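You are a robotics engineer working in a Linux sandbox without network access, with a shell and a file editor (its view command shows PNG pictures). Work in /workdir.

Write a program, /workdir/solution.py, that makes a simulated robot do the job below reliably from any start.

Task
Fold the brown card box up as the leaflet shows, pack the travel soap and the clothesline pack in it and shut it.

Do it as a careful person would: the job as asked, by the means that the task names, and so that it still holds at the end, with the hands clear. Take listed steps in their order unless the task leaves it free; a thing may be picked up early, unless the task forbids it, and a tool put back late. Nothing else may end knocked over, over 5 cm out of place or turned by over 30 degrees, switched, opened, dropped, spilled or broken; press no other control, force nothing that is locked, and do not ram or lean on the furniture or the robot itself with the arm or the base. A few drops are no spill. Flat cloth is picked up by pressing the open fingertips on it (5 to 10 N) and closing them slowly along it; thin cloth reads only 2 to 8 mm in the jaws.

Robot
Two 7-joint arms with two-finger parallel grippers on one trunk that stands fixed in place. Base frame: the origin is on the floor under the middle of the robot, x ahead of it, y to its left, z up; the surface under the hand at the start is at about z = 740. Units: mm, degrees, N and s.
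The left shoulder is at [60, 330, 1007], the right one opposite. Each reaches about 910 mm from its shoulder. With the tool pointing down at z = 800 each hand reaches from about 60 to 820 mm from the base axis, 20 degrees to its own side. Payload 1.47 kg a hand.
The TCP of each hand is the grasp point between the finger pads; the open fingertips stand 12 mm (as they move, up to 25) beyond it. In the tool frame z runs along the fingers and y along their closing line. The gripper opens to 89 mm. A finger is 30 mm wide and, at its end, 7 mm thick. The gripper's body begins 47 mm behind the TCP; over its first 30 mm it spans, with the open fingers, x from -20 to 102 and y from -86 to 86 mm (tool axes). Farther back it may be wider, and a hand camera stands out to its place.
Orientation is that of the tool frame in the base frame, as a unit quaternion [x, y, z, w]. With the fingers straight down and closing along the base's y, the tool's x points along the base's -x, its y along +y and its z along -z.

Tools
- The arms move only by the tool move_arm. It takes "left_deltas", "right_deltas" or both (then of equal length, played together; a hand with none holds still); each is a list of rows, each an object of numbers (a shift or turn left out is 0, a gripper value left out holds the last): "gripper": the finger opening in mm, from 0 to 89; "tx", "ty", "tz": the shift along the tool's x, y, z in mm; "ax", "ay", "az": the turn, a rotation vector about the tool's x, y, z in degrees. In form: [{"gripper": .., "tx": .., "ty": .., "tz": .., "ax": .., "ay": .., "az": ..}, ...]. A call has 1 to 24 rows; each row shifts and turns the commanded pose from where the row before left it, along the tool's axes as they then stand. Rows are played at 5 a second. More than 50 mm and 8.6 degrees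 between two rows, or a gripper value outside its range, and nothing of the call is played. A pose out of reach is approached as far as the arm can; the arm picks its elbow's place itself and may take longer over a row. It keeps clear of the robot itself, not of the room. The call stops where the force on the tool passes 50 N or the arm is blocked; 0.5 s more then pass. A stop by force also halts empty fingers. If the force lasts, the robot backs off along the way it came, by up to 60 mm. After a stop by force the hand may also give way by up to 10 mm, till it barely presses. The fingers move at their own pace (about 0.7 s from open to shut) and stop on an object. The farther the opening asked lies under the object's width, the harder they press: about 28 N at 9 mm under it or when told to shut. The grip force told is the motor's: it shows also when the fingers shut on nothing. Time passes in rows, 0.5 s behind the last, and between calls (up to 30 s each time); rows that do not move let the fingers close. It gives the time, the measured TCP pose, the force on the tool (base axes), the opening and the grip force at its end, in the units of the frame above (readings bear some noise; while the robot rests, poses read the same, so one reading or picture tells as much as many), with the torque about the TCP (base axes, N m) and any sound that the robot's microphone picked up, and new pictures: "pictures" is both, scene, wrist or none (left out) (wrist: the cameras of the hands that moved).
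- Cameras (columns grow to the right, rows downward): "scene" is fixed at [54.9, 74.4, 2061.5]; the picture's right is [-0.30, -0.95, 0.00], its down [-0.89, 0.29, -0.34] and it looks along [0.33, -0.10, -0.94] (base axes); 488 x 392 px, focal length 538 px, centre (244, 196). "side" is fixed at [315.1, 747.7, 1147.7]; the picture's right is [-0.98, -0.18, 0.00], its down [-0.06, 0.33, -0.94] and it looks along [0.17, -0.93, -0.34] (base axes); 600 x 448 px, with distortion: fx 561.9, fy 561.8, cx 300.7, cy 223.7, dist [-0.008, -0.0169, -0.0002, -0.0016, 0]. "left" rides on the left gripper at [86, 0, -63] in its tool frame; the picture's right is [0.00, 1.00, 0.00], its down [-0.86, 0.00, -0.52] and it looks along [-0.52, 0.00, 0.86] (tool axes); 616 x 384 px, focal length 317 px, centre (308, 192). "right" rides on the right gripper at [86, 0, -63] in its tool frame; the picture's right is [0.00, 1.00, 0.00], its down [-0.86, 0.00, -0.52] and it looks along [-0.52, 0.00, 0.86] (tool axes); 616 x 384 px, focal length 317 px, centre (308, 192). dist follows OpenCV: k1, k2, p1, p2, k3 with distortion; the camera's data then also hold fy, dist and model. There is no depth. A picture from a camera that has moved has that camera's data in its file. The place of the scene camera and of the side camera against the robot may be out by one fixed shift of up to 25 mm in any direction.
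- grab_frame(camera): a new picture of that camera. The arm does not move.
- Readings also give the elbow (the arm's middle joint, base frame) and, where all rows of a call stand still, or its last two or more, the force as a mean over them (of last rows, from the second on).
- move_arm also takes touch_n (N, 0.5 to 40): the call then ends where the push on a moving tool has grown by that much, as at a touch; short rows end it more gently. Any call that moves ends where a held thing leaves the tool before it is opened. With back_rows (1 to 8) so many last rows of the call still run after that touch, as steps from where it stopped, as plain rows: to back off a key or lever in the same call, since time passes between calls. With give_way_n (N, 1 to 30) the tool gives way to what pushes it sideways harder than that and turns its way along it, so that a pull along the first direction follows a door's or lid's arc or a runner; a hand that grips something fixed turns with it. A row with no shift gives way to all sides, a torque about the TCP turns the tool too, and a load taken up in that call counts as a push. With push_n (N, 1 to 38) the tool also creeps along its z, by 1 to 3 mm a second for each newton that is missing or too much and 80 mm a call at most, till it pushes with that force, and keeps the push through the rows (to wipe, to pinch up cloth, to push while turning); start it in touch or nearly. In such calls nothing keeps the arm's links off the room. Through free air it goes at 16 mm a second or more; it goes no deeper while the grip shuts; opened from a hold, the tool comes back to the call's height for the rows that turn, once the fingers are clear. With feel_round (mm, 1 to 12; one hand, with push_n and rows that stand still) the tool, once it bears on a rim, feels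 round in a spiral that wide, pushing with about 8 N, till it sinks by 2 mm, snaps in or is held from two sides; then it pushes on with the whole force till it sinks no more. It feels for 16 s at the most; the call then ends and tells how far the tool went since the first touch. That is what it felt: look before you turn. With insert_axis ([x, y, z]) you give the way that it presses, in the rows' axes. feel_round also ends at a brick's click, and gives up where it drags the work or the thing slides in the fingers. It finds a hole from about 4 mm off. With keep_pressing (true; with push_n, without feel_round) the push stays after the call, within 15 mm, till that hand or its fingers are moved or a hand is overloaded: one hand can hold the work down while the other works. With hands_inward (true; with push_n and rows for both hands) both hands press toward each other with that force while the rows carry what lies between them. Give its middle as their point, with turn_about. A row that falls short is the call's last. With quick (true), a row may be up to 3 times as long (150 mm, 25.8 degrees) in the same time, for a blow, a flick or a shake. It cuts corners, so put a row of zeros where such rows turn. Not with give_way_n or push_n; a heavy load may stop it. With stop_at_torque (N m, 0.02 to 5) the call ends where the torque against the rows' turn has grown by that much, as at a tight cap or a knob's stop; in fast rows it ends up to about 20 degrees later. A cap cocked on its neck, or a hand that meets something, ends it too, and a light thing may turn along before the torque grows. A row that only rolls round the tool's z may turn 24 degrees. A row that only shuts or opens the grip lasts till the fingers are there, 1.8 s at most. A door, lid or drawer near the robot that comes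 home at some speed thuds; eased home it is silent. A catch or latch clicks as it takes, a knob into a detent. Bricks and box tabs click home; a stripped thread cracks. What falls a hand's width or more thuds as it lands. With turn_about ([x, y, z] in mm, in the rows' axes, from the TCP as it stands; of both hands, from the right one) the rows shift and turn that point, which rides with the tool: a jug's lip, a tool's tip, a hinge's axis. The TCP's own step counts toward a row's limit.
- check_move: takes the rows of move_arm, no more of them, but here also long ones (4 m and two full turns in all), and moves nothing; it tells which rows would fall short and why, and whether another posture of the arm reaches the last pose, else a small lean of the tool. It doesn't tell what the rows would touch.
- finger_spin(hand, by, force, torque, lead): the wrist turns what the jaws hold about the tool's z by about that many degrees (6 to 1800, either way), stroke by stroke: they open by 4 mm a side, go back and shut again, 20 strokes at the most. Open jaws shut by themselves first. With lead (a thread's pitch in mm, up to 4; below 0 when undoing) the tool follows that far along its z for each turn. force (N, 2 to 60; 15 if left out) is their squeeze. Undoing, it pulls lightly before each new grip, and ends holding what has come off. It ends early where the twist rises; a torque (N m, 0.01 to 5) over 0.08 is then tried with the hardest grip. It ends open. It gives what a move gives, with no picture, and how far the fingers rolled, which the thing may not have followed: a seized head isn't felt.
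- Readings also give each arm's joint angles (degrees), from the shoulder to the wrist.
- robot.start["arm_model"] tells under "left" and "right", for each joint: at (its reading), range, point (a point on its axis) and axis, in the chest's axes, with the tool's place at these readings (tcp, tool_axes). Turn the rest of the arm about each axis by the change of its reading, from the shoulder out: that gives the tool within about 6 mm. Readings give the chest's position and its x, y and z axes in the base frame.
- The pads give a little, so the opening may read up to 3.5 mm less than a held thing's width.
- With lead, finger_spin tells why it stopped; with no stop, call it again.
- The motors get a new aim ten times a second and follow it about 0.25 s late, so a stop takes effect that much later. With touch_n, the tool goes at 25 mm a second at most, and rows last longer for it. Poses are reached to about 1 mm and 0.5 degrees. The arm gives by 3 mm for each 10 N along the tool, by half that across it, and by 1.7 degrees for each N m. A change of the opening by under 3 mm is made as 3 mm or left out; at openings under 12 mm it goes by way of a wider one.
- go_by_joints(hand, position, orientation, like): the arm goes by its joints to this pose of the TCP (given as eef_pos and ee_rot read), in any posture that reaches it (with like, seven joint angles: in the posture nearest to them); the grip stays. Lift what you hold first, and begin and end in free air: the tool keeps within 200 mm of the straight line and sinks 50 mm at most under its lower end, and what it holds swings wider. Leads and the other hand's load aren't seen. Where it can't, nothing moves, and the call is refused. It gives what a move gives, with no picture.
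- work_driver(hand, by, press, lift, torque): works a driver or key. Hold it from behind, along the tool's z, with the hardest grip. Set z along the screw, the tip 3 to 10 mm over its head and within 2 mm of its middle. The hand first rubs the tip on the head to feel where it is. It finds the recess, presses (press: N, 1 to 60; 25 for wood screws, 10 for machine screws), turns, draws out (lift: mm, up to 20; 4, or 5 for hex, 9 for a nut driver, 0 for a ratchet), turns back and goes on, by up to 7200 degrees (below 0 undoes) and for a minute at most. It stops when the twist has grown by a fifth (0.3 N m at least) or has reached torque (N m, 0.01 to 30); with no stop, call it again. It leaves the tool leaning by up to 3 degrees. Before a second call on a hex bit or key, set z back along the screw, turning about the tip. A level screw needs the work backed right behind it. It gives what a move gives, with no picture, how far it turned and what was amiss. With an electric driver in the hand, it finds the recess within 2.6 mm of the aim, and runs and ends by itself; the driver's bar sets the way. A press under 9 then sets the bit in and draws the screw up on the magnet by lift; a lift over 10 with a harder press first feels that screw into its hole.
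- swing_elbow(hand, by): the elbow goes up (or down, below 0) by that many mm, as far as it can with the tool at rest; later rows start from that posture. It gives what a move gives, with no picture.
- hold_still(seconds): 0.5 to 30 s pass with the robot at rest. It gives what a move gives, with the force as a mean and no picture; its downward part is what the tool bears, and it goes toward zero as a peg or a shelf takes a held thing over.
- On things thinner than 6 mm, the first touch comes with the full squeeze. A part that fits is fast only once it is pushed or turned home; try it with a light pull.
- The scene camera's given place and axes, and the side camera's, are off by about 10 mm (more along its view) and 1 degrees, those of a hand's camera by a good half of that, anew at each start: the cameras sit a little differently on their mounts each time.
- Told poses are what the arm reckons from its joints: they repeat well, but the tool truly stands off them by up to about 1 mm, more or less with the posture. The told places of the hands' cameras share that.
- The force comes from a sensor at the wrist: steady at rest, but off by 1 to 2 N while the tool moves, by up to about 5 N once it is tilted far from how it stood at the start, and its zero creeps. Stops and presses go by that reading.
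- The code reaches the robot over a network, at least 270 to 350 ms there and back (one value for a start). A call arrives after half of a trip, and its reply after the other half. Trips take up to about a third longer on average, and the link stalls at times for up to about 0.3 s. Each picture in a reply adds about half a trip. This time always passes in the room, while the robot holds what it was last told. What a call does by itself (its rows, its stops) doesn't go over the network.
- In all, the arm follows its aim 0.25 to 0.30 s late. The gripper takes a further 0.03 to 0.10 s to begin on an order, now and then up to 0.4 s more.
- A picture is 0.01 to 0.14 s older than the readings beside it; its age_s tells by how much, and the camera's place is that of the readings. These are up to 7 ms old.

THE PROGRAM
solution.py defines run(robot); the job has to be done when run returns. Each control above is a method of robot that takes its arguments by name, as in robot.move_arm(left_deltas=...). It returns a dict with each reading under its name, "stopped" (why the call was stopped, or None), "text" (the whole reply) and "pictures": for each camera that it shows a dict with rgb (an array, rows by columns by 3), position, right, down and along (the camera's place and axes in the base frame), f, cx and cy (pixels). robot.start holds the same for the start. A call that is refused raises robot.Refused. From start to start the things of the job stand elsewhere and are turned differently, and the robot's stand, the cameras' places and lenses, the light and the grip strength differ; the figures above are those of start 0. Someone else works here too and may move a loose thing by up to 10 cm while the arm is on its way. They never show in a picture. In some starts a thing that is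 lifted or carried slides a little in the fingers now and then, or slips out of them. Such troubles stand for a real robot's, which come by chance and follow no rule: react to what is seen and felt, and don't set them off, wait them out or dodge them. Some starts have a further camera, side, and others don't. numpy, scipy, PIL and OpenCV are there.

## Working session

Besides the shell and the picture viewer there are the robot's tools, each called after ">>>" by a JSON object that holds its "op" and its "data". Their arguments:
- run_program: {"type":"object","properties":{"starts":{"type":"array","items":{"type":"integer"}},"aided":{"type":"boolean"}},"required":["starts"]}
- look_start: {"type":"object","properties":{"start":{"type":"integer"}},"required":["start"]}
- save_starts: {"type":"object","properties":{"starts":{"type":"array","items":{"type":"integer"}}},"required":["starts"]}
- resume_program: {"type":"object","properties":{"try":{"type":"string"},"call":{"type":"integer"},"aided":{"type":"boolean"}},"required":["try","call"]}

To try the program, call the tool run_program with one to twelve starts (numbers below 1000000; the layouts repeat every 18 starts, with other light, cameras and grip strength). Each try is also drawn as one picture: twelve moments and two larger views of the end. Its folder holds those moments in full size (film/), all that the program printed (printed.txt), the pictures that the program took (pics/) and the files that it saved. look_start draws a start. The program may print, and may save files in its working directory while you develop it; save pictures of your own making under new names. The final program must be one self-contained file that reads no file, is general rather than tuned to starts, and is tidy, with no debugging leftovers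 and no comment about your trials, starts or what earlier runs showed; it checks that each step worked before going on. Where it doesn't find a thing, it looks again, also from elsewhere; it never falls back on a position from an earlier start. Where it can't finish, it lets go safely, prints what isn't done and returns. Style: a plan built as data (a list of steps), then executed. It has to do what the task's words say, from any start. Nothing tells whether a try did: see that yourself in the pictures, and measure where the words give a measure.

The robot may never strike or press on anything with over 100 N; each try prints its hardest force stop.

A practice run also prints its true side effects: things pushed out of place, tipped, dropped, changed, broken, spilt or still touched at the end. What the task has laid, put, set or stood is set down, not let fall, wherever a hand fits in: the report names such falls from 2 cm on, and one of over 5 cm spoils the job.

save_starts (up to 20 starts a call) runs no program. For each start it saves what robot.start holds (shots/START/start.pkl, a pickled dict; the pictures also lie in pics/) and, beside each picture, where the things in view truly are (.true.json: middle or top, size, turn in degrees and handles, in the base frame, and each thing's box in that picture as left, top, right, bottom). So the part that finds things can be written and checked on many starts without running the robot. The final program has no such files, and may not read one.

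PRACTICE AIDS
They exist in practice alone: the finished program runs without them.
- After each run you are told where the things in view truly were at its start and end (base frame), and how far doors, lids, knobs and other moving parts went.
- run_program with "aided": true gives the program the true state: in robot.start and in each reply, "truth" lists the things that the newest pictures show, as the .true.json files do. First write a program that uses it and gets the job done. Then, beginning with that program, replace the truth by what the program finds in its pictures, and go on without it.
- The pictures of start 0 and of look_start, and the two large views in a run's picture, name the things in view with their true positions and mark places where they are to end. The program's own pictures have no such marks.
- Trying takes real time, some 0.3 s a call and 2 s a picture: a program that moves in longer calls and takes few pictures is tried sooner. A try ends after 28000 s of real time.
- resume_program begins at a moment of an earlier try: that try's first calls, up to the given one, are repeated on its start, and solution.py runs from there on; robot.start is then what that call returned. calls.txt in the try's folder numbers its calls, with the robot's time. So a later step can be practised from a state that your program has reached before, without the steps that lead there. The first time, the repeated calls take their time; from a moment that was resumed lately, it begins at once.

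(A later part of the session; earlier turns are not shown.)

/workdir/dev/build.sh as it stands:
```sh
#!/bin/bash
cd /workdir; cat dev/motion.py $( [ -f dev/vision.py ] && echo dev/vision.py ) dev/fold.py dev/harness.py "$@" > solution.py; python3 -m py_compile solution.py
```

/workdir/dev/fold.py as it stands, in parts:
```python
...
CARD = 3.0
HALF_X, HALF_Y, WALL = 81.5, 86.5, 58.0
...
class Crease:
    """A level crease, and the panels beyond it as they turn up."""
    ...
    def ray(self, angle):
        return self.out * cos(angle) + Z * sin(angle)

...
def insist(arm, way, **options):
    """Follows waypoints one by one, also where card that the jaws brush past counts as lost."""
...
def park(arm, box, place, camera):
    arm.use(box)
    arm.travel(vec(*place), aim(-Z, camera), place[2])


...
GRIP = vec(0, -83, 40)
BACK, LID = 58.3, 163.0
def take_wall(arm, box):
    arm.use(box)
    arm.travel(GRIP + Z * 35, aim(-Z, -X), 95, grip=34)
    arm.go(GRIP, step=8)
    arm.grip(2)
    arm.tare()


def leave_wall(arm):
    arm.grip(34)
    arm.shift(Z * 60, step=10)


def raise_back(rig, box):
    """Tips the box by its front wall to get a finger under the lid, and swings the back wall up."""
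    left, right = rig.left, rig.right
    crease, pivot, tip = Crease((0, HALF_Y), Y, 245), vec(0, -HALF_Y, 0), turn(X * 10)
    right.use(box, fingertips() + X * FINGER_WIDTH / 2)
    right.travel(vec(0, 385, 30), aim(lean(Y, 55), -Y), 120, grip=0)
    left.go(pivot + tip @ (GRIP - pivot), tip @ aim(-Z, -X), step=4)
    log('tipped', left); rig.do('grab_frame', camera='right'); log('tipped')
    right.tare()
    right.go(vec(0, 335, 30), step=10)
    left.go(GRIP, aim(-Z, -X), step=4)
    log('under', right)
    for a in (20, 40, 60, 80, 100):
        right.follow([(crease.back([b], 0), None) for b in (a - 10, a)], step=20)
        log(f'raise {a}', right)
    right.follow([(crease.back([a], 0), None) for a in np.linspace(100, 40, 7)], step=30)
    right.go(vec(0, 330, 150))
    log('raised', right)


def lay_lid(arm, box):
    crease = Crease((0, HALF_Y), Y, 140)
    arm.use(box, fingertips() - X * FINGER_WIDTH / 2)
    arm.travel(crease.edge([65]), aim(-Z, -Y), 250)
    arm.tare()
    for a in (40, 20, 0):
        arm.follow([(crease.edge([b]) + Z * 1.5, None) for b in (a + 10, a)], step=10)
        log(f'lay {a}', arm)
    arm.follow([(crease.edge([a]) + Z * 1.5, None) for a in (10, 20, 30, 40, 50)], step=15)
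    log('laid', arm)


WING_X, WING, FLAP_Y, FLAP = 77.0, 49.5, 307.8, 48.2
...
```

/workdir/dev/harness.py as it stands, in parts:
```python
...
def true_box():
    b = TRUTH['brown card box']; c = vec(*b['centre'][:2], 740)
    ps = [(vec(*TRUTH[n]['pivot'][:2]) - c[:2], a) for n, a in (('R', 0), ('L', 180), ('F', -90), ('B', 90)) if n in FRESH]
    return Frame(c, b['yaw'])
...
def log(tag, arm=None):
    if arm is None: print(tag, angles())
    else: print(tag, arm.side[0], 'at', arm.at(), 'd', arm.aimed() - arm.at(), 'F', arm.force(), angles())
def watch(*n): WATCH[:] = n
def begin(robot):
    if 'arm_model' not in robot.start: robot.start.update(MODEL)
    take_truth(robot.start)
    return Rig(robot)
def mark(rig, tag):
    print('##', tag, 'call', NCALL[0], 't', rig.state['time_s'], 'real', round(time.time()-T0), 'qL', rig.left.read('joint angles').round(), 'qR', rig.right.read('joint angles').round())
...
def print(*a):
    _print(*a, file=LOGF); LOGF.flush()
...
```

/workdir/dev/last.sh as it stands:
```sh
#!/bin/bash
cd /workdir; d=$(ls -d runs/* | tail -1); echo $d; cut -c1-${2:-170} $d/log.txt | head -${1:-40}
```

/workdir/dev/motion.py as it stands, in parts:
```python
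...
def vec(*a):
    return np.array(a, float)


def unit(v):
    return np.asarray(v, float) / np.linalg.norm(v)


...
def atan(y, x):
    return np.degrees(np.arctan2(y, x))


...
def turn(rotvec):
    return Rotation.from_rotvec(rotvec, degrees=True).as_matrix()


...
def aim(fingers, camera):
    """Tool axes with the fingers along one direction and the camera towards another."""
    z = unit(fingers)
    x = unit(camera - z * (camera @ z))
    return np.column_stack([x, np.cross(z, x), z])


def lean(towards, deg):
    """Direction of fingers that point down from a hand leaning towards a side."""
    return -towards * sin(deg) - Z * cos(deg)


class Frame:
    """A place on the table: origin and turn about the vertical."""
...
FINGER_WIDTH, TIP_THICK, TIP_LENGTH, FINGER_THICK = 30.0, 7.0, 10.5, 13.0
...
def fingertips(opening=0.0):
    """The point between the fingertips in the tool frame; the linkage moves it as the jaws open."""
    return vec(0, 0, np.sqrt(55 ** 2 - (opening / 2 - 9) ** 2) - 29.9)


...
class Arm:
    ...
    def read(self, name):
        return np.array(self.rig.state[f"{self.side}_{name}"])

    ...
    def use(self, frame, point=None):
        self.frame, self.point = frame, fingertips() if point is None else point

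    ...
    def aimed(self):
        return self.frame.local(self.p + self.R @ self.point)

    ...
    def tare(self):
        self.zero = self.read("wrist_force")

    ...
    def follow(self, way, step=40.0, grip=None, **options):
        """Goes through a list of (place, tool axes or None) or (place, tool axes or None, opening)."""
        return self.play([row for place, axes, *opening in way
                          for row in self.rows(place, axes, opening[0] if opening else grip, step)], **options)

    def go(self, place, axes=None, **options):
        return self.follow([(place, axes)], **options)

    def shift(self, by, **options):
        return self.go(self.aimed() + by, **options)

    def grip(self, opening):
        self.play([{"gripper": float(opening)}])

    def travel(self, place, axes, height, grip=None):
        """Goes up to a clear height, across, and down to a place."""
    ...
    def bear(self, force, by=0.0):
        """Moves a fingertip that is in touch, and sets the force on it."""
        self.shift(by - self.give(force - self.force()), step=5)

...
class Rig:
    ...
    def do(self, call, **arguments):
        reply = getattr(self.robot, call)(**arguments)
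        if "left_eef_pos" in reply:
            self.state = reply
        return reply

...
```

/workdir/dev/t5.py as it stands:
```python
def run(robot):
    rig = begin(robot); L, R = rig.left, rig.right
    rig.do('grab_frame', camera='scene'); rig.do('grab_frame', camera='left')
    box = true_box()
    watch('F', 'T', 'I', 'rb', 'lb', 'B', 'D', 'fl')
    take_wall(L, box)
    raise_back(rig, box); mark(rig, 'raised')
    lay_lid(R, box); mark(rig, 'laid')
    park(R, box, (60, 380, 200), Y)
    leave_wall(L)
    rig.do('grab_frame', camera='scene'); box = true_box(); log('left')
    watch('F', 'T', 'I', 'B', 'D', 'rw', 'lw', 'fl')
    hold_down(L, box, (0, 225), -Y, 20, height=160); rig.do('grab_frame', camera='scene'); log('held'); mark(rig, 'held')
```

```bash
cd /workdir
python3 - <<'E'
s=open('dev/fold.py').read()
a=s.index('def raise_back(rig, box):'); b=s.index('def lay_lid')
s=s[:a]+'''def raise_back(rig, box, end):
    """Tips the box by its front wall to get a finger under the lid's end, and swings the back wall up."""
    left, right = rig.left, rig.right
    crease, pivot, tip = Crease((0, HALF_Y), Y, end - HALF_Y - 24), vec(0, -HALF_Y, 0), turn(X * 11)
    right.use(box, fingertips() + X * FINGER_WIDTH / 2)
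    right.travel(vec(0, 385, 30), aim(lean(Y, 55), -Y), 120, grip=0)
    left.go(pivot + tip @ (GRIP - pivot), tip @ aim(-Z, -X), step=4)
    right.tare()
    right.go(vec(0, end - 21, 30), step=12)
    left.go(GRIP, aim(-Z, -X), step=4)
    log('under', right)
    right.follow([(crease.back([a], 0), None) for a in np.linspace(10, 100, 10)], step=25)
    log(f'raise', right)
    right.follow([(crease.back([a], 0), None) for a in np.linspace(90, 20, 8)], step=30)
    right.shift(Y * 60)
    log('raised', right)


'''+s[b:]
s+='''

def pack(arm, box, thing, width, spot):
    arm.use(thing, np.zeros(3))
    camera = X * np.sign(thing.axes[1, 0])
    low = 8.5 + fingertips(width)[2]
    arm.travel(Z * low, aim(-Z, camera), 130, grip=width + 18)
    arm.grip(width - 4)
    log(f'gripped {arm.read("width")} {arm.read("grasp_force")}', arm)
    arm.tare()
    arm.shift(Z * 100)
    log(f'lifted {arm.read("width")} {arm.read("grasp_force")}', arm)
    arm.use(box, np.zeros(3))
    arm.travel(vec(*spot, low + 20), aim(-Z, -Y), 130)
    arm.go(vec(*spot, low - 2), step=5)
    log('down', arm)
    arm.grip(width + 7)
    arm.shift(Z * 100, step=20)


def corner_hold(gap, back=0.0, opening=70.0):
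    """Waypoint of open jaws with one fingertip behind the back wall and one on the lid, which is so many degrees open."""
    lid, rear = Crease((0, HALF_Y), Y, (BACK, LID)), vec(0, HALF_Y + CARD / 2 + back, np.interp(gap, [22, 35], [50, 64]))
    points = [lid.back((90, 90 - gap), LID - d) for d in np.arange(30, 100, 0.25)]
    front = min(points, key=lambda p: abs(np.linalg.norm(p - rear) - opening - TIP_THICK / 2))
    across = unit(front - rear)
    axes = aim(lean(Y, atan(across[2], -across[1])), -X)
    return rear + across * opening / 2 - axes @ fingertips(opening), axes, opening


def shut_lid(rig, box):
    left, right = rig.left, rig.right
    lid = Crease((0, HALF_Y), Y, (BACK, LID))
    left.use(box, fingertips(50) - X * FINGER_WIDTH / 2)
    left.travel(vec(0, -110, 50), aim(lean(-Y, 35), -Y), 130, grip=50)
    left.go(vec(0, -89, 50), step=6)
    left.tare()
    right.use(box)
    right.travel(vec(0, 370, 45), aim(lean(Y, 65), -X), 150, grip=0)
    right.tare()
    way = [(vec(0, 260, 45), None)]
    for b, d in ((25, 0), (40, 5), (55, 8), (70, 10), (85, 12), (90, 20), (90, 30), (90, 40), (90, 50)):
        way.append((lid.back((b, d), 40) + lid.ray(b + d - 90) * 5, aim(lean(Y, np.interp(b + d, [45, 140], [65, 28])), -X)))
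    for w in way:
        right.follow([w], step=15)
        log('swing', right)
    log('stop', left); mark(rig, 'swung')
    right.use(box, np.zeros(3))
    here, (place, axes, opening) = right.aimed(), corner_hold(35, 8)
    right.follow([(here + (place - here) * part, axes, opening * part) for part in np.linspace(0.125, 1, 8)])
    log('opened', right)
    for gap, back in ((30, 8), (25, 6), (22, 4), (22, 0)):
        insist(right, [corner_hold(gap, back)], step=4)
    log('stop', left); mark(rig, 'held')
    left.follow([(vec(0, -120, 55), None), (vec(0, -118, 67), aim(lean(-Y, 12), -Y))], step=10)
    left.tare()
    for y in (-103, -95, -87, -80, -73):
        left.go(vec(0, y, 67), step=4)
        log('flap', left)
    for gap in (18, 14, 11):
        insist(right, [corner_hold(gap)], step=3)
        log('guide', left)
    rig.do('grab_frame', camera='left')
    left.follow([(vec(0, -100, 70), None), (vec(0, -110, 110), None)], step=6)
    log('off', left)
    for gap in (6, 3, 0):
        insist(right, [corner_hold(gap)], step=3)
    mark(rig, 'down')
    left.use(box)
    left.travel(vec(0, -58, 85), aim(lean(-Y, 10), -X), 110, grip=0)
    left.tare()
    left.go(vec(0, -58, 66), step=4)
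    for force in (5, 10, 16, 22):
        left.bear(Z * force)
        log('press', left)
    insist(right, [(right.aimed() + vec(0, 6, 6), None), (right.aimed() + vec(0, 30, 90), None)], step=8)
    log('right off', left)
    left.go(vec(0, -58, 70), step=4)
    log('left off', left)
    left.go(vec(0, -100, 180), step=20)
    for _ in range(2):
        rig.do('hold_still', seconds=10); rig.do('grab_frame', camera='scene'); log('end')
'''
open('dev/fold.py','w').write(s)
open('dev/t6.py','w').write('''def run(robot):
    rig = begin(robot); L, R = rig.left, rig.right
    rig.do('grab_frame', camera='scene'); rig.do('grab_frame', camera='left')
    box = true_box()
    watch('F', 'T', 'I', 'rb', 'lb', 'B', 'D', 'rw', 'lw', 'fl')
    take_wall(L, box)
    raise_back(rig, box, FLAP_Y); mark(rig, 'raised')
    park(R, box, (60, 380, 200), -Y)
    leave_wall(L)
    rig.do('grab_frame', camera='scene'); box = true_box(); log('left')
    pack(L, box, Frame((552, 189, 740), -91), 45, (-34.5, 5))
    pack(L, box, Frame((462, 189, 740), -91), 50, (34, 5)); mark(rig, 'packed')
    shut_lid(rig, box)
''')
E
dev/build.sh dev/t6.py
```

```text
(no output)
```

>>> {"op": "resume_program", "data": {"try": "028_start16", "call": 238, "aided": true}}

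```text
start 16: the program ran to its end; ended at 688 s after 90 calls; force stops 0; side effects: none; picture: runs/030_start16/film.png
truly, at the start (base frame, mm): brown card box middle [521.0, -115.0, 741.0], turned 157.0 degrees; travel soap middle [462.0, 189.0, 753.0], turned -91.0 degrees; brown card box inside top [520.0, -117.0, 743.0], turned 157.0 degrees; clothesline pack middle [552.0, 189.0, 753.0], turned -91.0 degrees; brown card box right side middle [419.0, -71.0, 741.0], turned to -0.0 degrees (shut 90.0, open 0.0); brown card box right back ear middle [375.0, -175.0, 741.0], turned to 0.0 degrees (shut 90.0, open 0.0); brown card box back wall middle [475.0, -222.0, 741.0], turned to -0.0 degrees (shut 90.0, open 0.0); blue goods tray middle [507.0, 189.0, 746.0], turned -91.0 degrees; brown card box right front ear middle [464.0, 32.0, 741.0], turned to -0.0 degrees (shut 90.0, open 0.0); brown card box front wall middle [567.0, -9.0, 741.0], turned to -0.0 degrees (shut 90.0, open 0.0); brown card box left side middle [622.0, -159.0, 741.0], turned to -0.0 degrees (shut 90.0, open 0.0); brown card box right lid wing middle [338.0, -286.0, 741.0], turned to 0.0 degrees (shut 90.0, open 0.0); brown card box left back ear middle [577.0, -263.0, 741.0], turned to 0.0 degrees (shut 90.0, open 0.0); brown card box lid middle [431.0, -323.0, 741.0], turned to 0.0 degrees (shut 90.0, open 0.0); brown card box inner wall middle [593.0, 50.0, 741.0], turned to -0.0 degrees (shut 90.0, open 0.0); brown card box wall top middle [580.0, 21.0, 741.0], turned to -0.0 degrees (shut 90.0, open 0.0)
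truly, at the end (base frame, mm): brown card box middle [468.0, -8.0, 741.0], turned -180.0 degrees; travel soap middle [436.0, -14.0, 751.0], turned -89.0 degrees; clothesline pack middle [502.0, -15.0, 751.0], turned -89.0 degrees; brown card box back wall middle [468.0, -95.0, 771.0], turned to 88.7 degrees (shut 90.0, open 0.0); brown card box lid middle [468.0, -14.0, 796.0], turned to 93.6 degrees (shut 90.0, open 0.0); brown card box left back ear middle [520.0, -91.0, 771.0], turned to 89.5 degrees (shut 90.0, open 0.0); brown card box right back ear middle [416.0, -92.0, 771.0], turned to 89.5 degrees (shut 90.0, open 0.0); brown card box wall top middle [468.0, 75.0, 800.0], turned to 84.6 degrees (shut 90.0, open 0.0); brown card box left lid wing middle [543.0, -12.0, 773.0], turned to 94.1 degrees (shut 90.0, open 0.0); brown card box inner wall middle [468.0, 72.0, 771.0], turned to 94.7 degrees (shut 90.0, open 0.0); brown card box front wall middle [468.0, 79.0, 771.0], turned to 89.5 degrees (shut 90.0, open 0.0); brown card box right lid wing middle [392.0, -12.0, 773.0], turned to 92.8 degrees (shut 90.0, open 0.0); brown card box lid flap middle [468.0, 67.0, 768.0], turned to 86.3 degrees (shut 90.0, open 0.0); brown card box left side middle [550.0, -8.0, 771.0], turned to 89.6 degrees (shut 90.0, open 0.0); brown card box left front ear middle [520.0, 75.0, 771.0], turned to 89.6 degrees (shut 90.0, open 0.0); brown card box right side middle [386.0, -8.0, 771.0], turned to 89.6 degrees (shut 90.0, open 0.0)
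truly, parts that move: brown card box right side turns from 90 (shut) to 0 (open) degrees: -0 at the start, -0 to 89.6 on the way, 89.6 at the end; brown card box right back ear turns from 90 (shut) to 0 (open) degrees: 0 at the start, 0 to 90 on the way, 89.5 at the end; brown card box back wall turns from 90 (shut) to 0 (open) degrees: -0 at the start, -0.1 to 90.4 on the way, 88.7 at the end; brown card box right front ear turns from 90 (shut) to 0 (open) degrees: -0 at the start, -0 to -0 on the way, -0 at the end; brown card box front wall turns from 90 (shut) to 0 (open) degrees: -0 at the start, -0 to 90.2 on the way, 89.5 at the end; brown card box left side turns from 90 (shut) to 0 (open) degrees: -0 at the start, -0 to 89.6 on the way, 89.6 at the end; brown card box right lid wing turns from 90 (shut) to 0 (open) degrees: 0 at the start, 0 to 158.2 on the way, 92.8 at the end; brown card box left back ear turns from 90 (shut) to 0 (open) degrees: 0 at the start, 0 to 90 on the way, 89.5 at the end
```

```bash
cd /workdir && dev/last.sh 90 190 | sed 's/F[=~]90 T[=~]8. I[=~]9. //'
```

```text
runs/030_start16
under r at [  0.9 287.4  31.2] d [-0.9 -0.6 -1.2] F [ 0.2  0.2 -0.3] rb=86 lb~84 B~0 D=6 rw=93 lw=94 fl=62 box 471,-11,180
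raise r at [  1.1  54.1 197.9] d [-1.1 -0.4 -1.9] F [-0.4  1.1 -0.1] rb~86 lb~84 B=90 D=12 rw=93 lw=94 fl=62 box 470,-12,180 tilt 1
raised r at [  0.7 333.   68.8] d [-0.7 -0.6 -1.2] F [-0.4 -0.   0.1] rb=86 lb=84 B~90 D=-0 rw~93 lw=94 fl=62 box 470,-12,180
## raised call 14 t 541.5 real 321 qL [ 62.  20. -31. 124.  16.  39.  21.] qR [ -40.   26.   11.  122.   44.   72. -148.]
left rb=86 lb=84 B=30 D~-0 rw=93 lw~94 fl=62 box 470,-12,180
gripped 44.4 8.6 l at [-0.1 -0.2 32.1] d [ 0.1  0.2 -0.2] F [ 0.2  0.3 -0.2] rb~86 lb=84 B~30 D=-1 rw=93 lw=94 fl=62 box 470,-12,180
lifted 44.4 8.7 l at [ -0.8   0.1 132. ] d [ 0.8 -0.1 -0.1] F [ 0.5 -0.2 -0.2] rb~86 lb=84 B~30 D=-1 rw=93 lw=94 fl=62 box 470,-12,180
down l at [-33.4   6.1  30.3] d [-1.1 -1.1 -0.4] F [ 1.2 -0.2  1.8] rb=86 lb=84 B=30 D~-1 rw~93 lw=94 fl=62 box 471,-12,180
gripped 50.0 17.8 l at [-0.4 -1.2 30.6] d [0.4 1.2 0.6] F [ 0.1 -0.4  0. ] rb=86 lb~84 B~29 D=-1 rw=93 lw=94 fl=62 box 475,-11,180
lifted 50.0 18.0 l at [  0.1  -2.2 130.2] d [-0.1  2.2  1. ] F [ 0.5  0.7 -0.5] rb=86 lb~84 B~29 D=-1 rw=93 lw=94 fl=62 box 475,-11,180
down l at [33.   5.2 32.6] d [ 1.  -0.2 -3.4] F [-1.9  0.4  4.3] rb=86 lb=84 B=29 D=-1 rw=93 lw~94 fl=62 box 473,-12,179 tilt 3
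## packed call 38 t 585.6 real 363 qL [ 88.  21. -49. 115.  20.  53. 119.] qR [ -37.  -24.   24.  139.   11.   64. -110.]
swing r at [  0.5 260.   45.1] d [-0.5  0.  -0.1] F [ 0.2  0.2 -0.1] rb~86 lb~84 B=28 D=-1 rw=93 lw=94 fl=62 box 467,-11,180
swing r at [  1.1 252.9  72.8] d [-1.1  0.6 -0.6] F [ 0.1  0.5 -0.2] rb~86 lb~84 B=28 D=-1 rw=93 lw=94 fl=62 box 467,-11,180
swing r at [  1.  222.  121.6] d [-1.   0.7 -0.3] F [-0.1  0.2  0. ] rb~86 lb~84 B=44 D=0 rw=93 lw=94 fl=62 box 467,-11,180
swing r at [  1.2 180.5 155.8] d [-1.2  1.   0.1] F [-0.3  0.7 -0.1] rb~86 lb~84 B=59 D=2 rw=93 lw=94 fl=62 box 467,-11,180
swing r at [  1.  133.7 176. ] d [-1.   0.5  0.3] F [-0.   0.6 -0.3] rb~86 lb~84 B=74 D=4 rw=93 lw=94 fl=62 box 467,-11,180
swing r at [  0.9  82.  182.6] d [-0.9  1.1 -0.1] F [-0.   0.7 -0.3] rb~86 lb~84 B=88 D=6 rw=93 lw=94 fl=62 box 468,-11,180
swing r at [  0.7  50.3 176.8] d [-0.7  0.2  0.8] F [-0.1  1.7  0. ] rb~86 lb~84 B=90 D=17 rw=93 lw=94 fl=62 box 468,-11,180
swing r at [  0.9  29.8 168.6] d [-0.9  0.8  1. ] F [ 0.1  1.5 -0.1] rb~86 lb~84 B=90 D=28 rw=93 lw=94 fl=62 box 468,-11,180
swing r at [  0.5  11.8 157.3] d [-0.5  0.6  0.9] F [-0.   1.4  0.1] rb~86 lb~84 B=90 D=38 rw=93 lw=94 fl=62 box 468,-11,180
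swing r at [  0.6  -4.  143.1] d [-0.6  0.5  0.7] F [0.5 1.1 0.4] rb~86 lb~84 B=90 D=47 rw=93 lw=94 fl=62 box 468,-11,180
stop l at [ -0.3 -89.3  49.8] d [0.3 0.3 0.2] F [ 0.1 -0.3 -0.3] rb~86 lb~84 B=90 D=47 rw=93 lw=94 fl=62 box 468,-11,180
## swung call 54 t 613.4 real 392 qL [ 66.  21. -49. 133.  76.  50.  49.] qR [-12.   7.  43. 128.  33.  37.   6.]
opened r at [ 0.6 74.2 97.3] d [-0.6  0.3 -0. ] F [-0.2  0.4  1.6] rb=90 lb=90 B=90 D=54 rw=93 lw=94 fl=61 box 468,-11,180
  w=70.4 g=1.1 r at [ 0.6 73.3 91. ] d [-0.6  0.7  0.5] F [0.1 0.1 1.4] rb=90 lb=90 B=90 D=59 rw=93 lw=94 fl=61 box 468,-11,180
  w=70.4 g=0.5 r at [ 0.3 71.6 86. ] d [-0.3  0.4  0.2] F [-0.2  0.5  1.8] rb=90 lb=90 B=90 D=64 rw=93 lw=94 fl=61 box 468,-11,180
  w=70.4 g=0.1 r at [ 0.8 70.1 82.1] d [-0.8  0.1  1. ] F [0.3 0.7 1. ] rb=90 lb=90 B=90 D=68 rw=93 lw=94 fl=61 box 468,-11,180
  w=70.0 g=0.1 r at [ 0.3 67.2 83.3] d [-0.3 -0.3  0.2] F [-0.2  1.5  0.9] rb=90 lb=90 B=90 D=67 rw=93 lw=94 fl=61 box 467,-11,180
stop l at [ -0.3 -89.3  49.7] d [0.3 0.3 0.3] F [ 0.2 -0.4  0. ] rb=90 lb=90 B=90 D=67 rw=93 lw=94 fl=61 box 467,-11,180
## held call 59 t 620.8 real 404 qL [ 66.  21. -49. 133.  76.  50.  49.] qR [-19.  15.  44. 135.  39.  28. -11.]
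flap l at [  -0.6 -102.9   67. ] d [ 0.6 -0.1 -0. ] F [ 0.1 -0.1  0. ] rb=90 lb=90 B=90 D=67 rw=93 lw=94 fl=61 box 467,-11,180
flap l at [ -0.4 -95.6  67. ] d [ 0.4  0.6 -0. ] F [-0.2 -1.9 -0.7] rb=90 lb=90 B=90 D=66 rw=93 lw=94 fl=68 box 467,-11,180
flap l at [ -0.6 -87.9  66. ] d [0.6 0.9 1. ] F [-0.2 -2.4 -1.5] rb=90 lb=90 B=90 D=65 rw=93 lw=94 fl=78 box 467,-11,180
flap l at [ -0.5 -81.3  66.4] d [0.5 1.3 0.6] F [-0.4 -2.6 -2.2] rb=89 lb=89 B=87 D=67 rw=93 lw=94 fl=83 box 468,-11,-180
flap l at [ -0.4 -74.2  65.9] d [0.4 1.2 1.1] F [-0.4 -2.4 -2.2] rb=89 lb=89 B=87 D=67 rw=93 lw=94 fl=94 box 468,-11,-180
  w=71.5 g=3.6 r at [ 0.1 64.2 84.2] d [-0.1  0.5 -2.1] F [1.3 2.1 7.3] rb=90 lb=90 B=88 D=70 rw=93 lw=94 fl=101 box 468,-11,-180
guide l at [ -0.3 -73.7  66.2] d [0.3 0.7 0.8] F [ 0.1 -1.9 -1.9] rb=90 lb=90 B=88 D=70 rw=93 lw=94 fl=101 box 468,-11,-180
   >> stopped in row 1 (right hand): the held thing left the tool; the commanded pose is now the measured one
  w=70.4 g=0.8 r at [-0.  61.9 81.5] d [-0.   0.8 -1. ] F [0.2 2.2 2.1] rb=90 lb=90 B=89 D=76 rw=93 lw=94 fl=102 box 468,-11,-180
guide l at [ -0.2 -74.2  66.2] d [0.2 1.2 0.8] F [ 0.  -1.5 -0.3] rb=90 lb=90 B=89 D=76 rw=93 lw=94 fl=102 box 468,-11,-180
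  w=70.8 g=1.5 r at [-0.1 60.9 80.5] d [ 0.1  0.3 -1.3] F [1.5 2.1 3.9] rb=90 lb=90 B=88 D=78 rw=93 lw=94 fl=101 box 468,-11,-180
guide l at [ -0.1 -74.   66. ] d [0.1 1.  1. ] F [ 0.1 -1.6 -1.1] rb=90 lb=90 B=88 D=78 rw=93 lw=94 fl=101 box 468,-11,-180
off l at [  -0.1 -110.8  109.1] d [0.1 0.8 0.9] F [-0.1 -0.1  0. ] rb=90 lb=90 B=88 D=80 rw=93 lw=94 fl=95 box 468,-9,-180
  w=69.6 g=0.1 r at [-0.2 59.1 77. ] d [ 0.2 -0.3 -0.2] F [0.4 1.4 1.3] rb=89 lb=90 B=88 D=86 rw=93 lw=94 fl=92 box 468,-8,-180
  w=69.6 g=0.5 r at [-0.2 56.6 75.8] d [ 0.2  0.9 -0.5] F [0.4 0.2 0.9] rb=90 lb=90 B=88 D=88 rw=93 lw=94 fl=91 box 468,-8,-180
  w=69.6 g=0.2 r at [-0.3 55.9 74.3] d [ 0.3  0.4 -0.6] F [0.5 1.  2.1] rb=90 lb=90 B=89 D=91 rw=93 lw=94 fl=89 box 468,-8,-180
## down call 74 t 643.5 real 435 qL [ 94.  11. -71. 131.  31.  45.  91.] qR [  3.  16.  28. 129.   1.  33.  28.]
press l at [  0.7 -59.   63.6] d [ 0.4  0.2 -0.2] F [-0.5  0.5 -0.5] rb=90 lb=90 B=89 D=91 rw=93 lw=94 fl=89 box 468,-8,-180
press l at [  3.  -60.8  58.8] d [ 0.4  0.5 -0.7] F [-0.6  0.7  1. ] rb=90 lb=90 B=89 D=92 rw=93 lw=94 fl=88 box 468,-8,-180
press l at [  4.1 -61.8  55.4] d [ 2.6 -0.6 -4.7] F [-1.1  2.   8.6] rb=90 lb=90 B=89 D=93 rw=93 lw=94 fl=87 box 468,-8,-180
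press l at [  4.1 -61.6  55.1] d [  5.1  -1.9 -10.8] F [-1.   1.3 19.4] rb=90 lb=90 B=89 D=94 rw=93 lw=94 fl=86 box 468,-8,-180
  w=69.6 g=0.1 r at [ 0.3 61.6 79.5] d [-0.3  0.7  0.2] F [-0.   0.1 -0.2] rb=90 lb=90 B=89 D=94 rw=93 lw=94 fl=86 box 468,-8,-180
  w=69.6 g=0.0 r at [ -0.3  86.1 164. ] d [ 0.3  0.2 -0.3] F [-0.1  0.6 -0.2] rb=90 lb=90 B=89 D=94 rw=93 lw=94 fl=86 box 468,-8,-180
right off l at [  4.1 -61.6  55.1] d [  5.1  -1.9 -10.8] F [-0.5  1.3 19.8] rb=90 lb=90 B=89 D=94 rw=93 lw=94 fl=86 box 468,-8,-180
left off l at [  0.1 -58.4  70.1] d [-0.1  0.4 -0.1] F [-0.2  0.4 -0.3] rb=90 lb=90 B=89 D=94 rw=93 lw=94 fl=86 box 468,-8,-180
end rb=90 lb=90 B=89 D=94 rw=93 lw=94 fl=86 box 468,-8,-180
end rb=90 lb=90 B=89 D=94 rw=93 lw=94 fl=86 box 468,-8,-180
```

View /workdir/runs/030_start16/film.png

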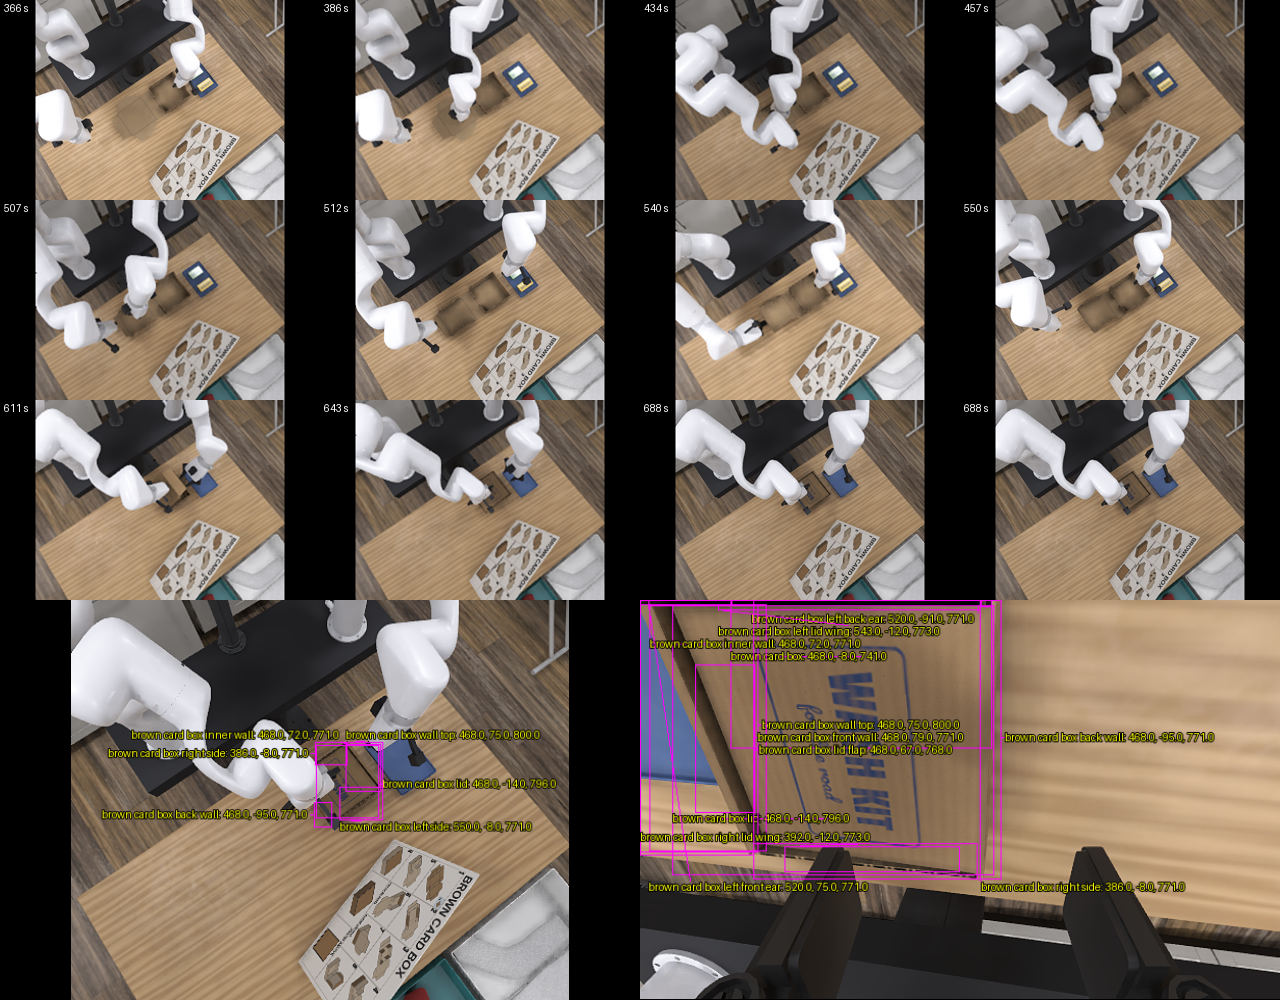

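```bash
cd /workdir
cp solution.py dev/sol_030.py
```

```text
(no output)
```

```bash
cd /workdir && python3 -c "
from PIL import Image
im=Image.new('RGB',(366*5,294*4))
for i in range(18): im.paste(Image.open(f'shots/{i}/pics/000_scene.png').resize((366,294),Image.LANCZOS),(366*(i%5),294*(i//5)))
im.save('view/a.png')
import pickle
for i in range(18):
    s=pickle.load(open(f'shots/{i}/start.pkl','rb')); p=s['pictures']
    print(i, {k:(v['rgb'].shape[:2],round(v['f'])) for k,v in p.items()}, [round(x) for x in p['scene']['position']], s['left_eef_pos'], s['right_eef_pos'])
print({k:v for k,v in p['left'].items() if k!='rgb'})
"; cat dev/rect.py
```

```text
0 {'scene': ((392, 488), 538), 'right': ((384, 616), 317), 'left': ((384, 616), 317), 'side': ((448, 600), 562)} [55, 74, 2062] [400.7, 231.8, 1048.7] [500.3, -107.0, 1028.5]
1 {'scene': ((392, 488), 465), 'right': ((384, 616), 317), 'left': ((384, 616), 317), 'side': ((448, 600), 545)} [713, -120, 1728] [449.7, 109.2, 1039.0] [423.9, -182.9, 1020.0]
2 {'scene': ((392, 488), 406), 'right': ((384, 616), 317), 'left': ((384, 616), 317), 'side': ((448, 600), 597)} [268, 93, 1712] [418.5, 198.2, 1066.4] [419.8, -194.4, 1072.8]
3 {'scene': ((392, 488), 346), 'right': ((384, 616), 317), 'left': ((384, 616), 317), 'side': ((448, 600), 525)} [621, -248, 1739] [377.2, 104.4, 1118.8] [441.6, -341.1, 1052.3]
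4 {'scene': ((392, 488), 352), 'right': ((384, 616), 317), 'left': ((384, 616), 317), 'side': ((448, 600), 586)} [576, -575, 1733] [462.7, 26.4, 1037.3] [362.3, -287.3, 1124.9]
5 {'scene': ((392, 488), 538), 'right': ((384, 616), 317), 'left': ((384, 616), 317), 'side': ((448, 600), 597)} [470, 110, 2122] [354.1, 166.9, 1093.7] [372.9, -120.9, 1076.6]
6 {'scene': ((392, 488), 538), 'right': ((384, 616), 317), 'left': ((384, 616), 317), 'side': ((448, 600), 574)} [34, -119, 2099] [366.9, 135.3, 1120.9] [436.6, -153.8, 1033.8]
7 {'scene': ((392, 488), 439), 'right': ((384, 616), 317), 'left': ((384, 616), 317), 'side': ((448, 600), 461)} [658, 102, 1734] [409.2, 303.5, 1118.4] [384.1, -76.1, 1093.6]
8 {'scene': ((392, 488), 399), 'right': ((384, 616), 317), 'left': ((384, 616), 317), 'side': ((448, 600), 597)} [372, -84, 1820] [364.7, 144.0, 1124.9] [409.2, -270.2, 1102.7]
9 {'scene': ((392, 488), 396), 'right': ((384, 616), 317), 'left': ((384, 616), 317), 'side': ((448, 600), 541)} [296, -12, 1718] [355.7, 164.6, 1101.4] [433.9, -259.6, 1024.0]
10 {'scene': ((392, 488), 538), 'right': ((384, 616), 317), 'left': ((384, 616), 317), 'side': ((448, 600), 554)} [36, -270, 2103] [436.9, 152.9, 1044.4] [549.8, -330.4, 1044.6]
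11 {'scene': ((392, 488), 376), 'right': ((384, 616), 317), 'left': ((384, 616), 317), 'side': ((448, 600), 597)} [574, -286, 1853] [390.0, 35.4, 1092.9] [358.3, -291.9, 1102.7]
12 {'scene': ((392, 488), 459), 'right': ((384, 616), 317), 'left': ((384, 616), 317), 'side': ((448, 600), 597)} [79, -799, 1367] [408.4, 217.5, 1054.7] [439.1, -146.7, 1048.3]
13 {'scene': ((392, 488), 387), 'right': ((384, 616), 317), 'left': ((384, 616), 317), 'side': ((448, 600), 597)} [309, 108, 1789] [361.4, 151.8, 1092.4] [343.1, -190.5, 1116.3]
14 {'scene': ((392, 488), 502), 'right': ((384, 616), 317), 'left': ((384, 616), 317), 'side': ((448, 600), 465)} [790, -55, 1698] [427.5, 177.5, 1029.4] [420.4, -194.8, 1039.9]
15 {'scene': ((392, 488), 460), 'right': ((384, 616), 317), 'left': ((384, 616), 317), 'side': ((448, 600), 478)} [193, -299, 1745] [461.6, -32.9, 996.4] [416.3, -451.3, 1125.8]
16 {'scene': ((392, 488), 354), 'right': ((384, 616), 317), 'left': ((384, 616), 317), 'side': ((448, 600), 508)} [620, -199, 1779] [436.6, 154.2, 1043.9] [442.6, -134.0, 1037.4]
17 {'scene': ((392, 488), 538), 'right': ((384, 616), 317), 'left': ((384, 616), 317), 'side': ((448, 600), 559)} [78, -3, 2123] [423.5, 185.4, 1066.9] [417.0, -200.4, 1058.8]
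{'position': array([ 337.6,  186.1, 1129.4]), 'right': array([0.0023, 1.    , 0.0011]), 'down': array([ 0.8561, -0.0026,  0.5169]), 'along': array([ 5.170e-01, -3.000e-04, -8.561e-01]), 'f': 316.9, 'cx': 308.0, 'cy': 192.0, 'age_s': 0.098}
import numpy as np, cv2, pickle, sys
sys.path.insert(0,'dev')
from lib0 import *
def project(p, X):
    d = X - p['position']
    z = d@p['along']
    return np.stack([p['cx']+p['f']*(d@p['right'])/z, p['cy']+p['f']*(d@p['down'])/z], -1)
def rectify(p, c, B, xr, yr, s, z=743):
    xs = np.arange(xr[0], xr[1], 1/s); ys = np.arange(yr[0], yr[1], 1/s)
    X, Y = np.meshgrid(xs, ys, indexing='ij')
    P = V(c[0], c[1], z) + X[..., None]*B[:, 0] + Y[..., None]*B[:, 1]
    uv = project(p, P).astype(np.float32)-0.5
    return cv2.remap(p['rgb'][:, :, ::-1].copy(), uv[..., 0], uv[..., 1], cv2.INTER_CUBIC), uv
```

View /workdir/view/a.png

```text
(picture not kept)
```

```bash
cd /workdir && ls runs | tail -3 && python3 -c "
from PIL import Image
im=Image.new('RGB',(616*3,384*2))
for i,(s,c) in enumerate([(0,'right'),(3,'right'),(7,'right'),(1,'right'),(17,'left'),(11,'left')]): im.paste(Image.open(f'shots/{s}/pics/000_{c}.png'),(616*(i%3),384*(i//3)))
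im.save('view/a.png')
"
```

```text
028_start16
029_start16
030_start16
```

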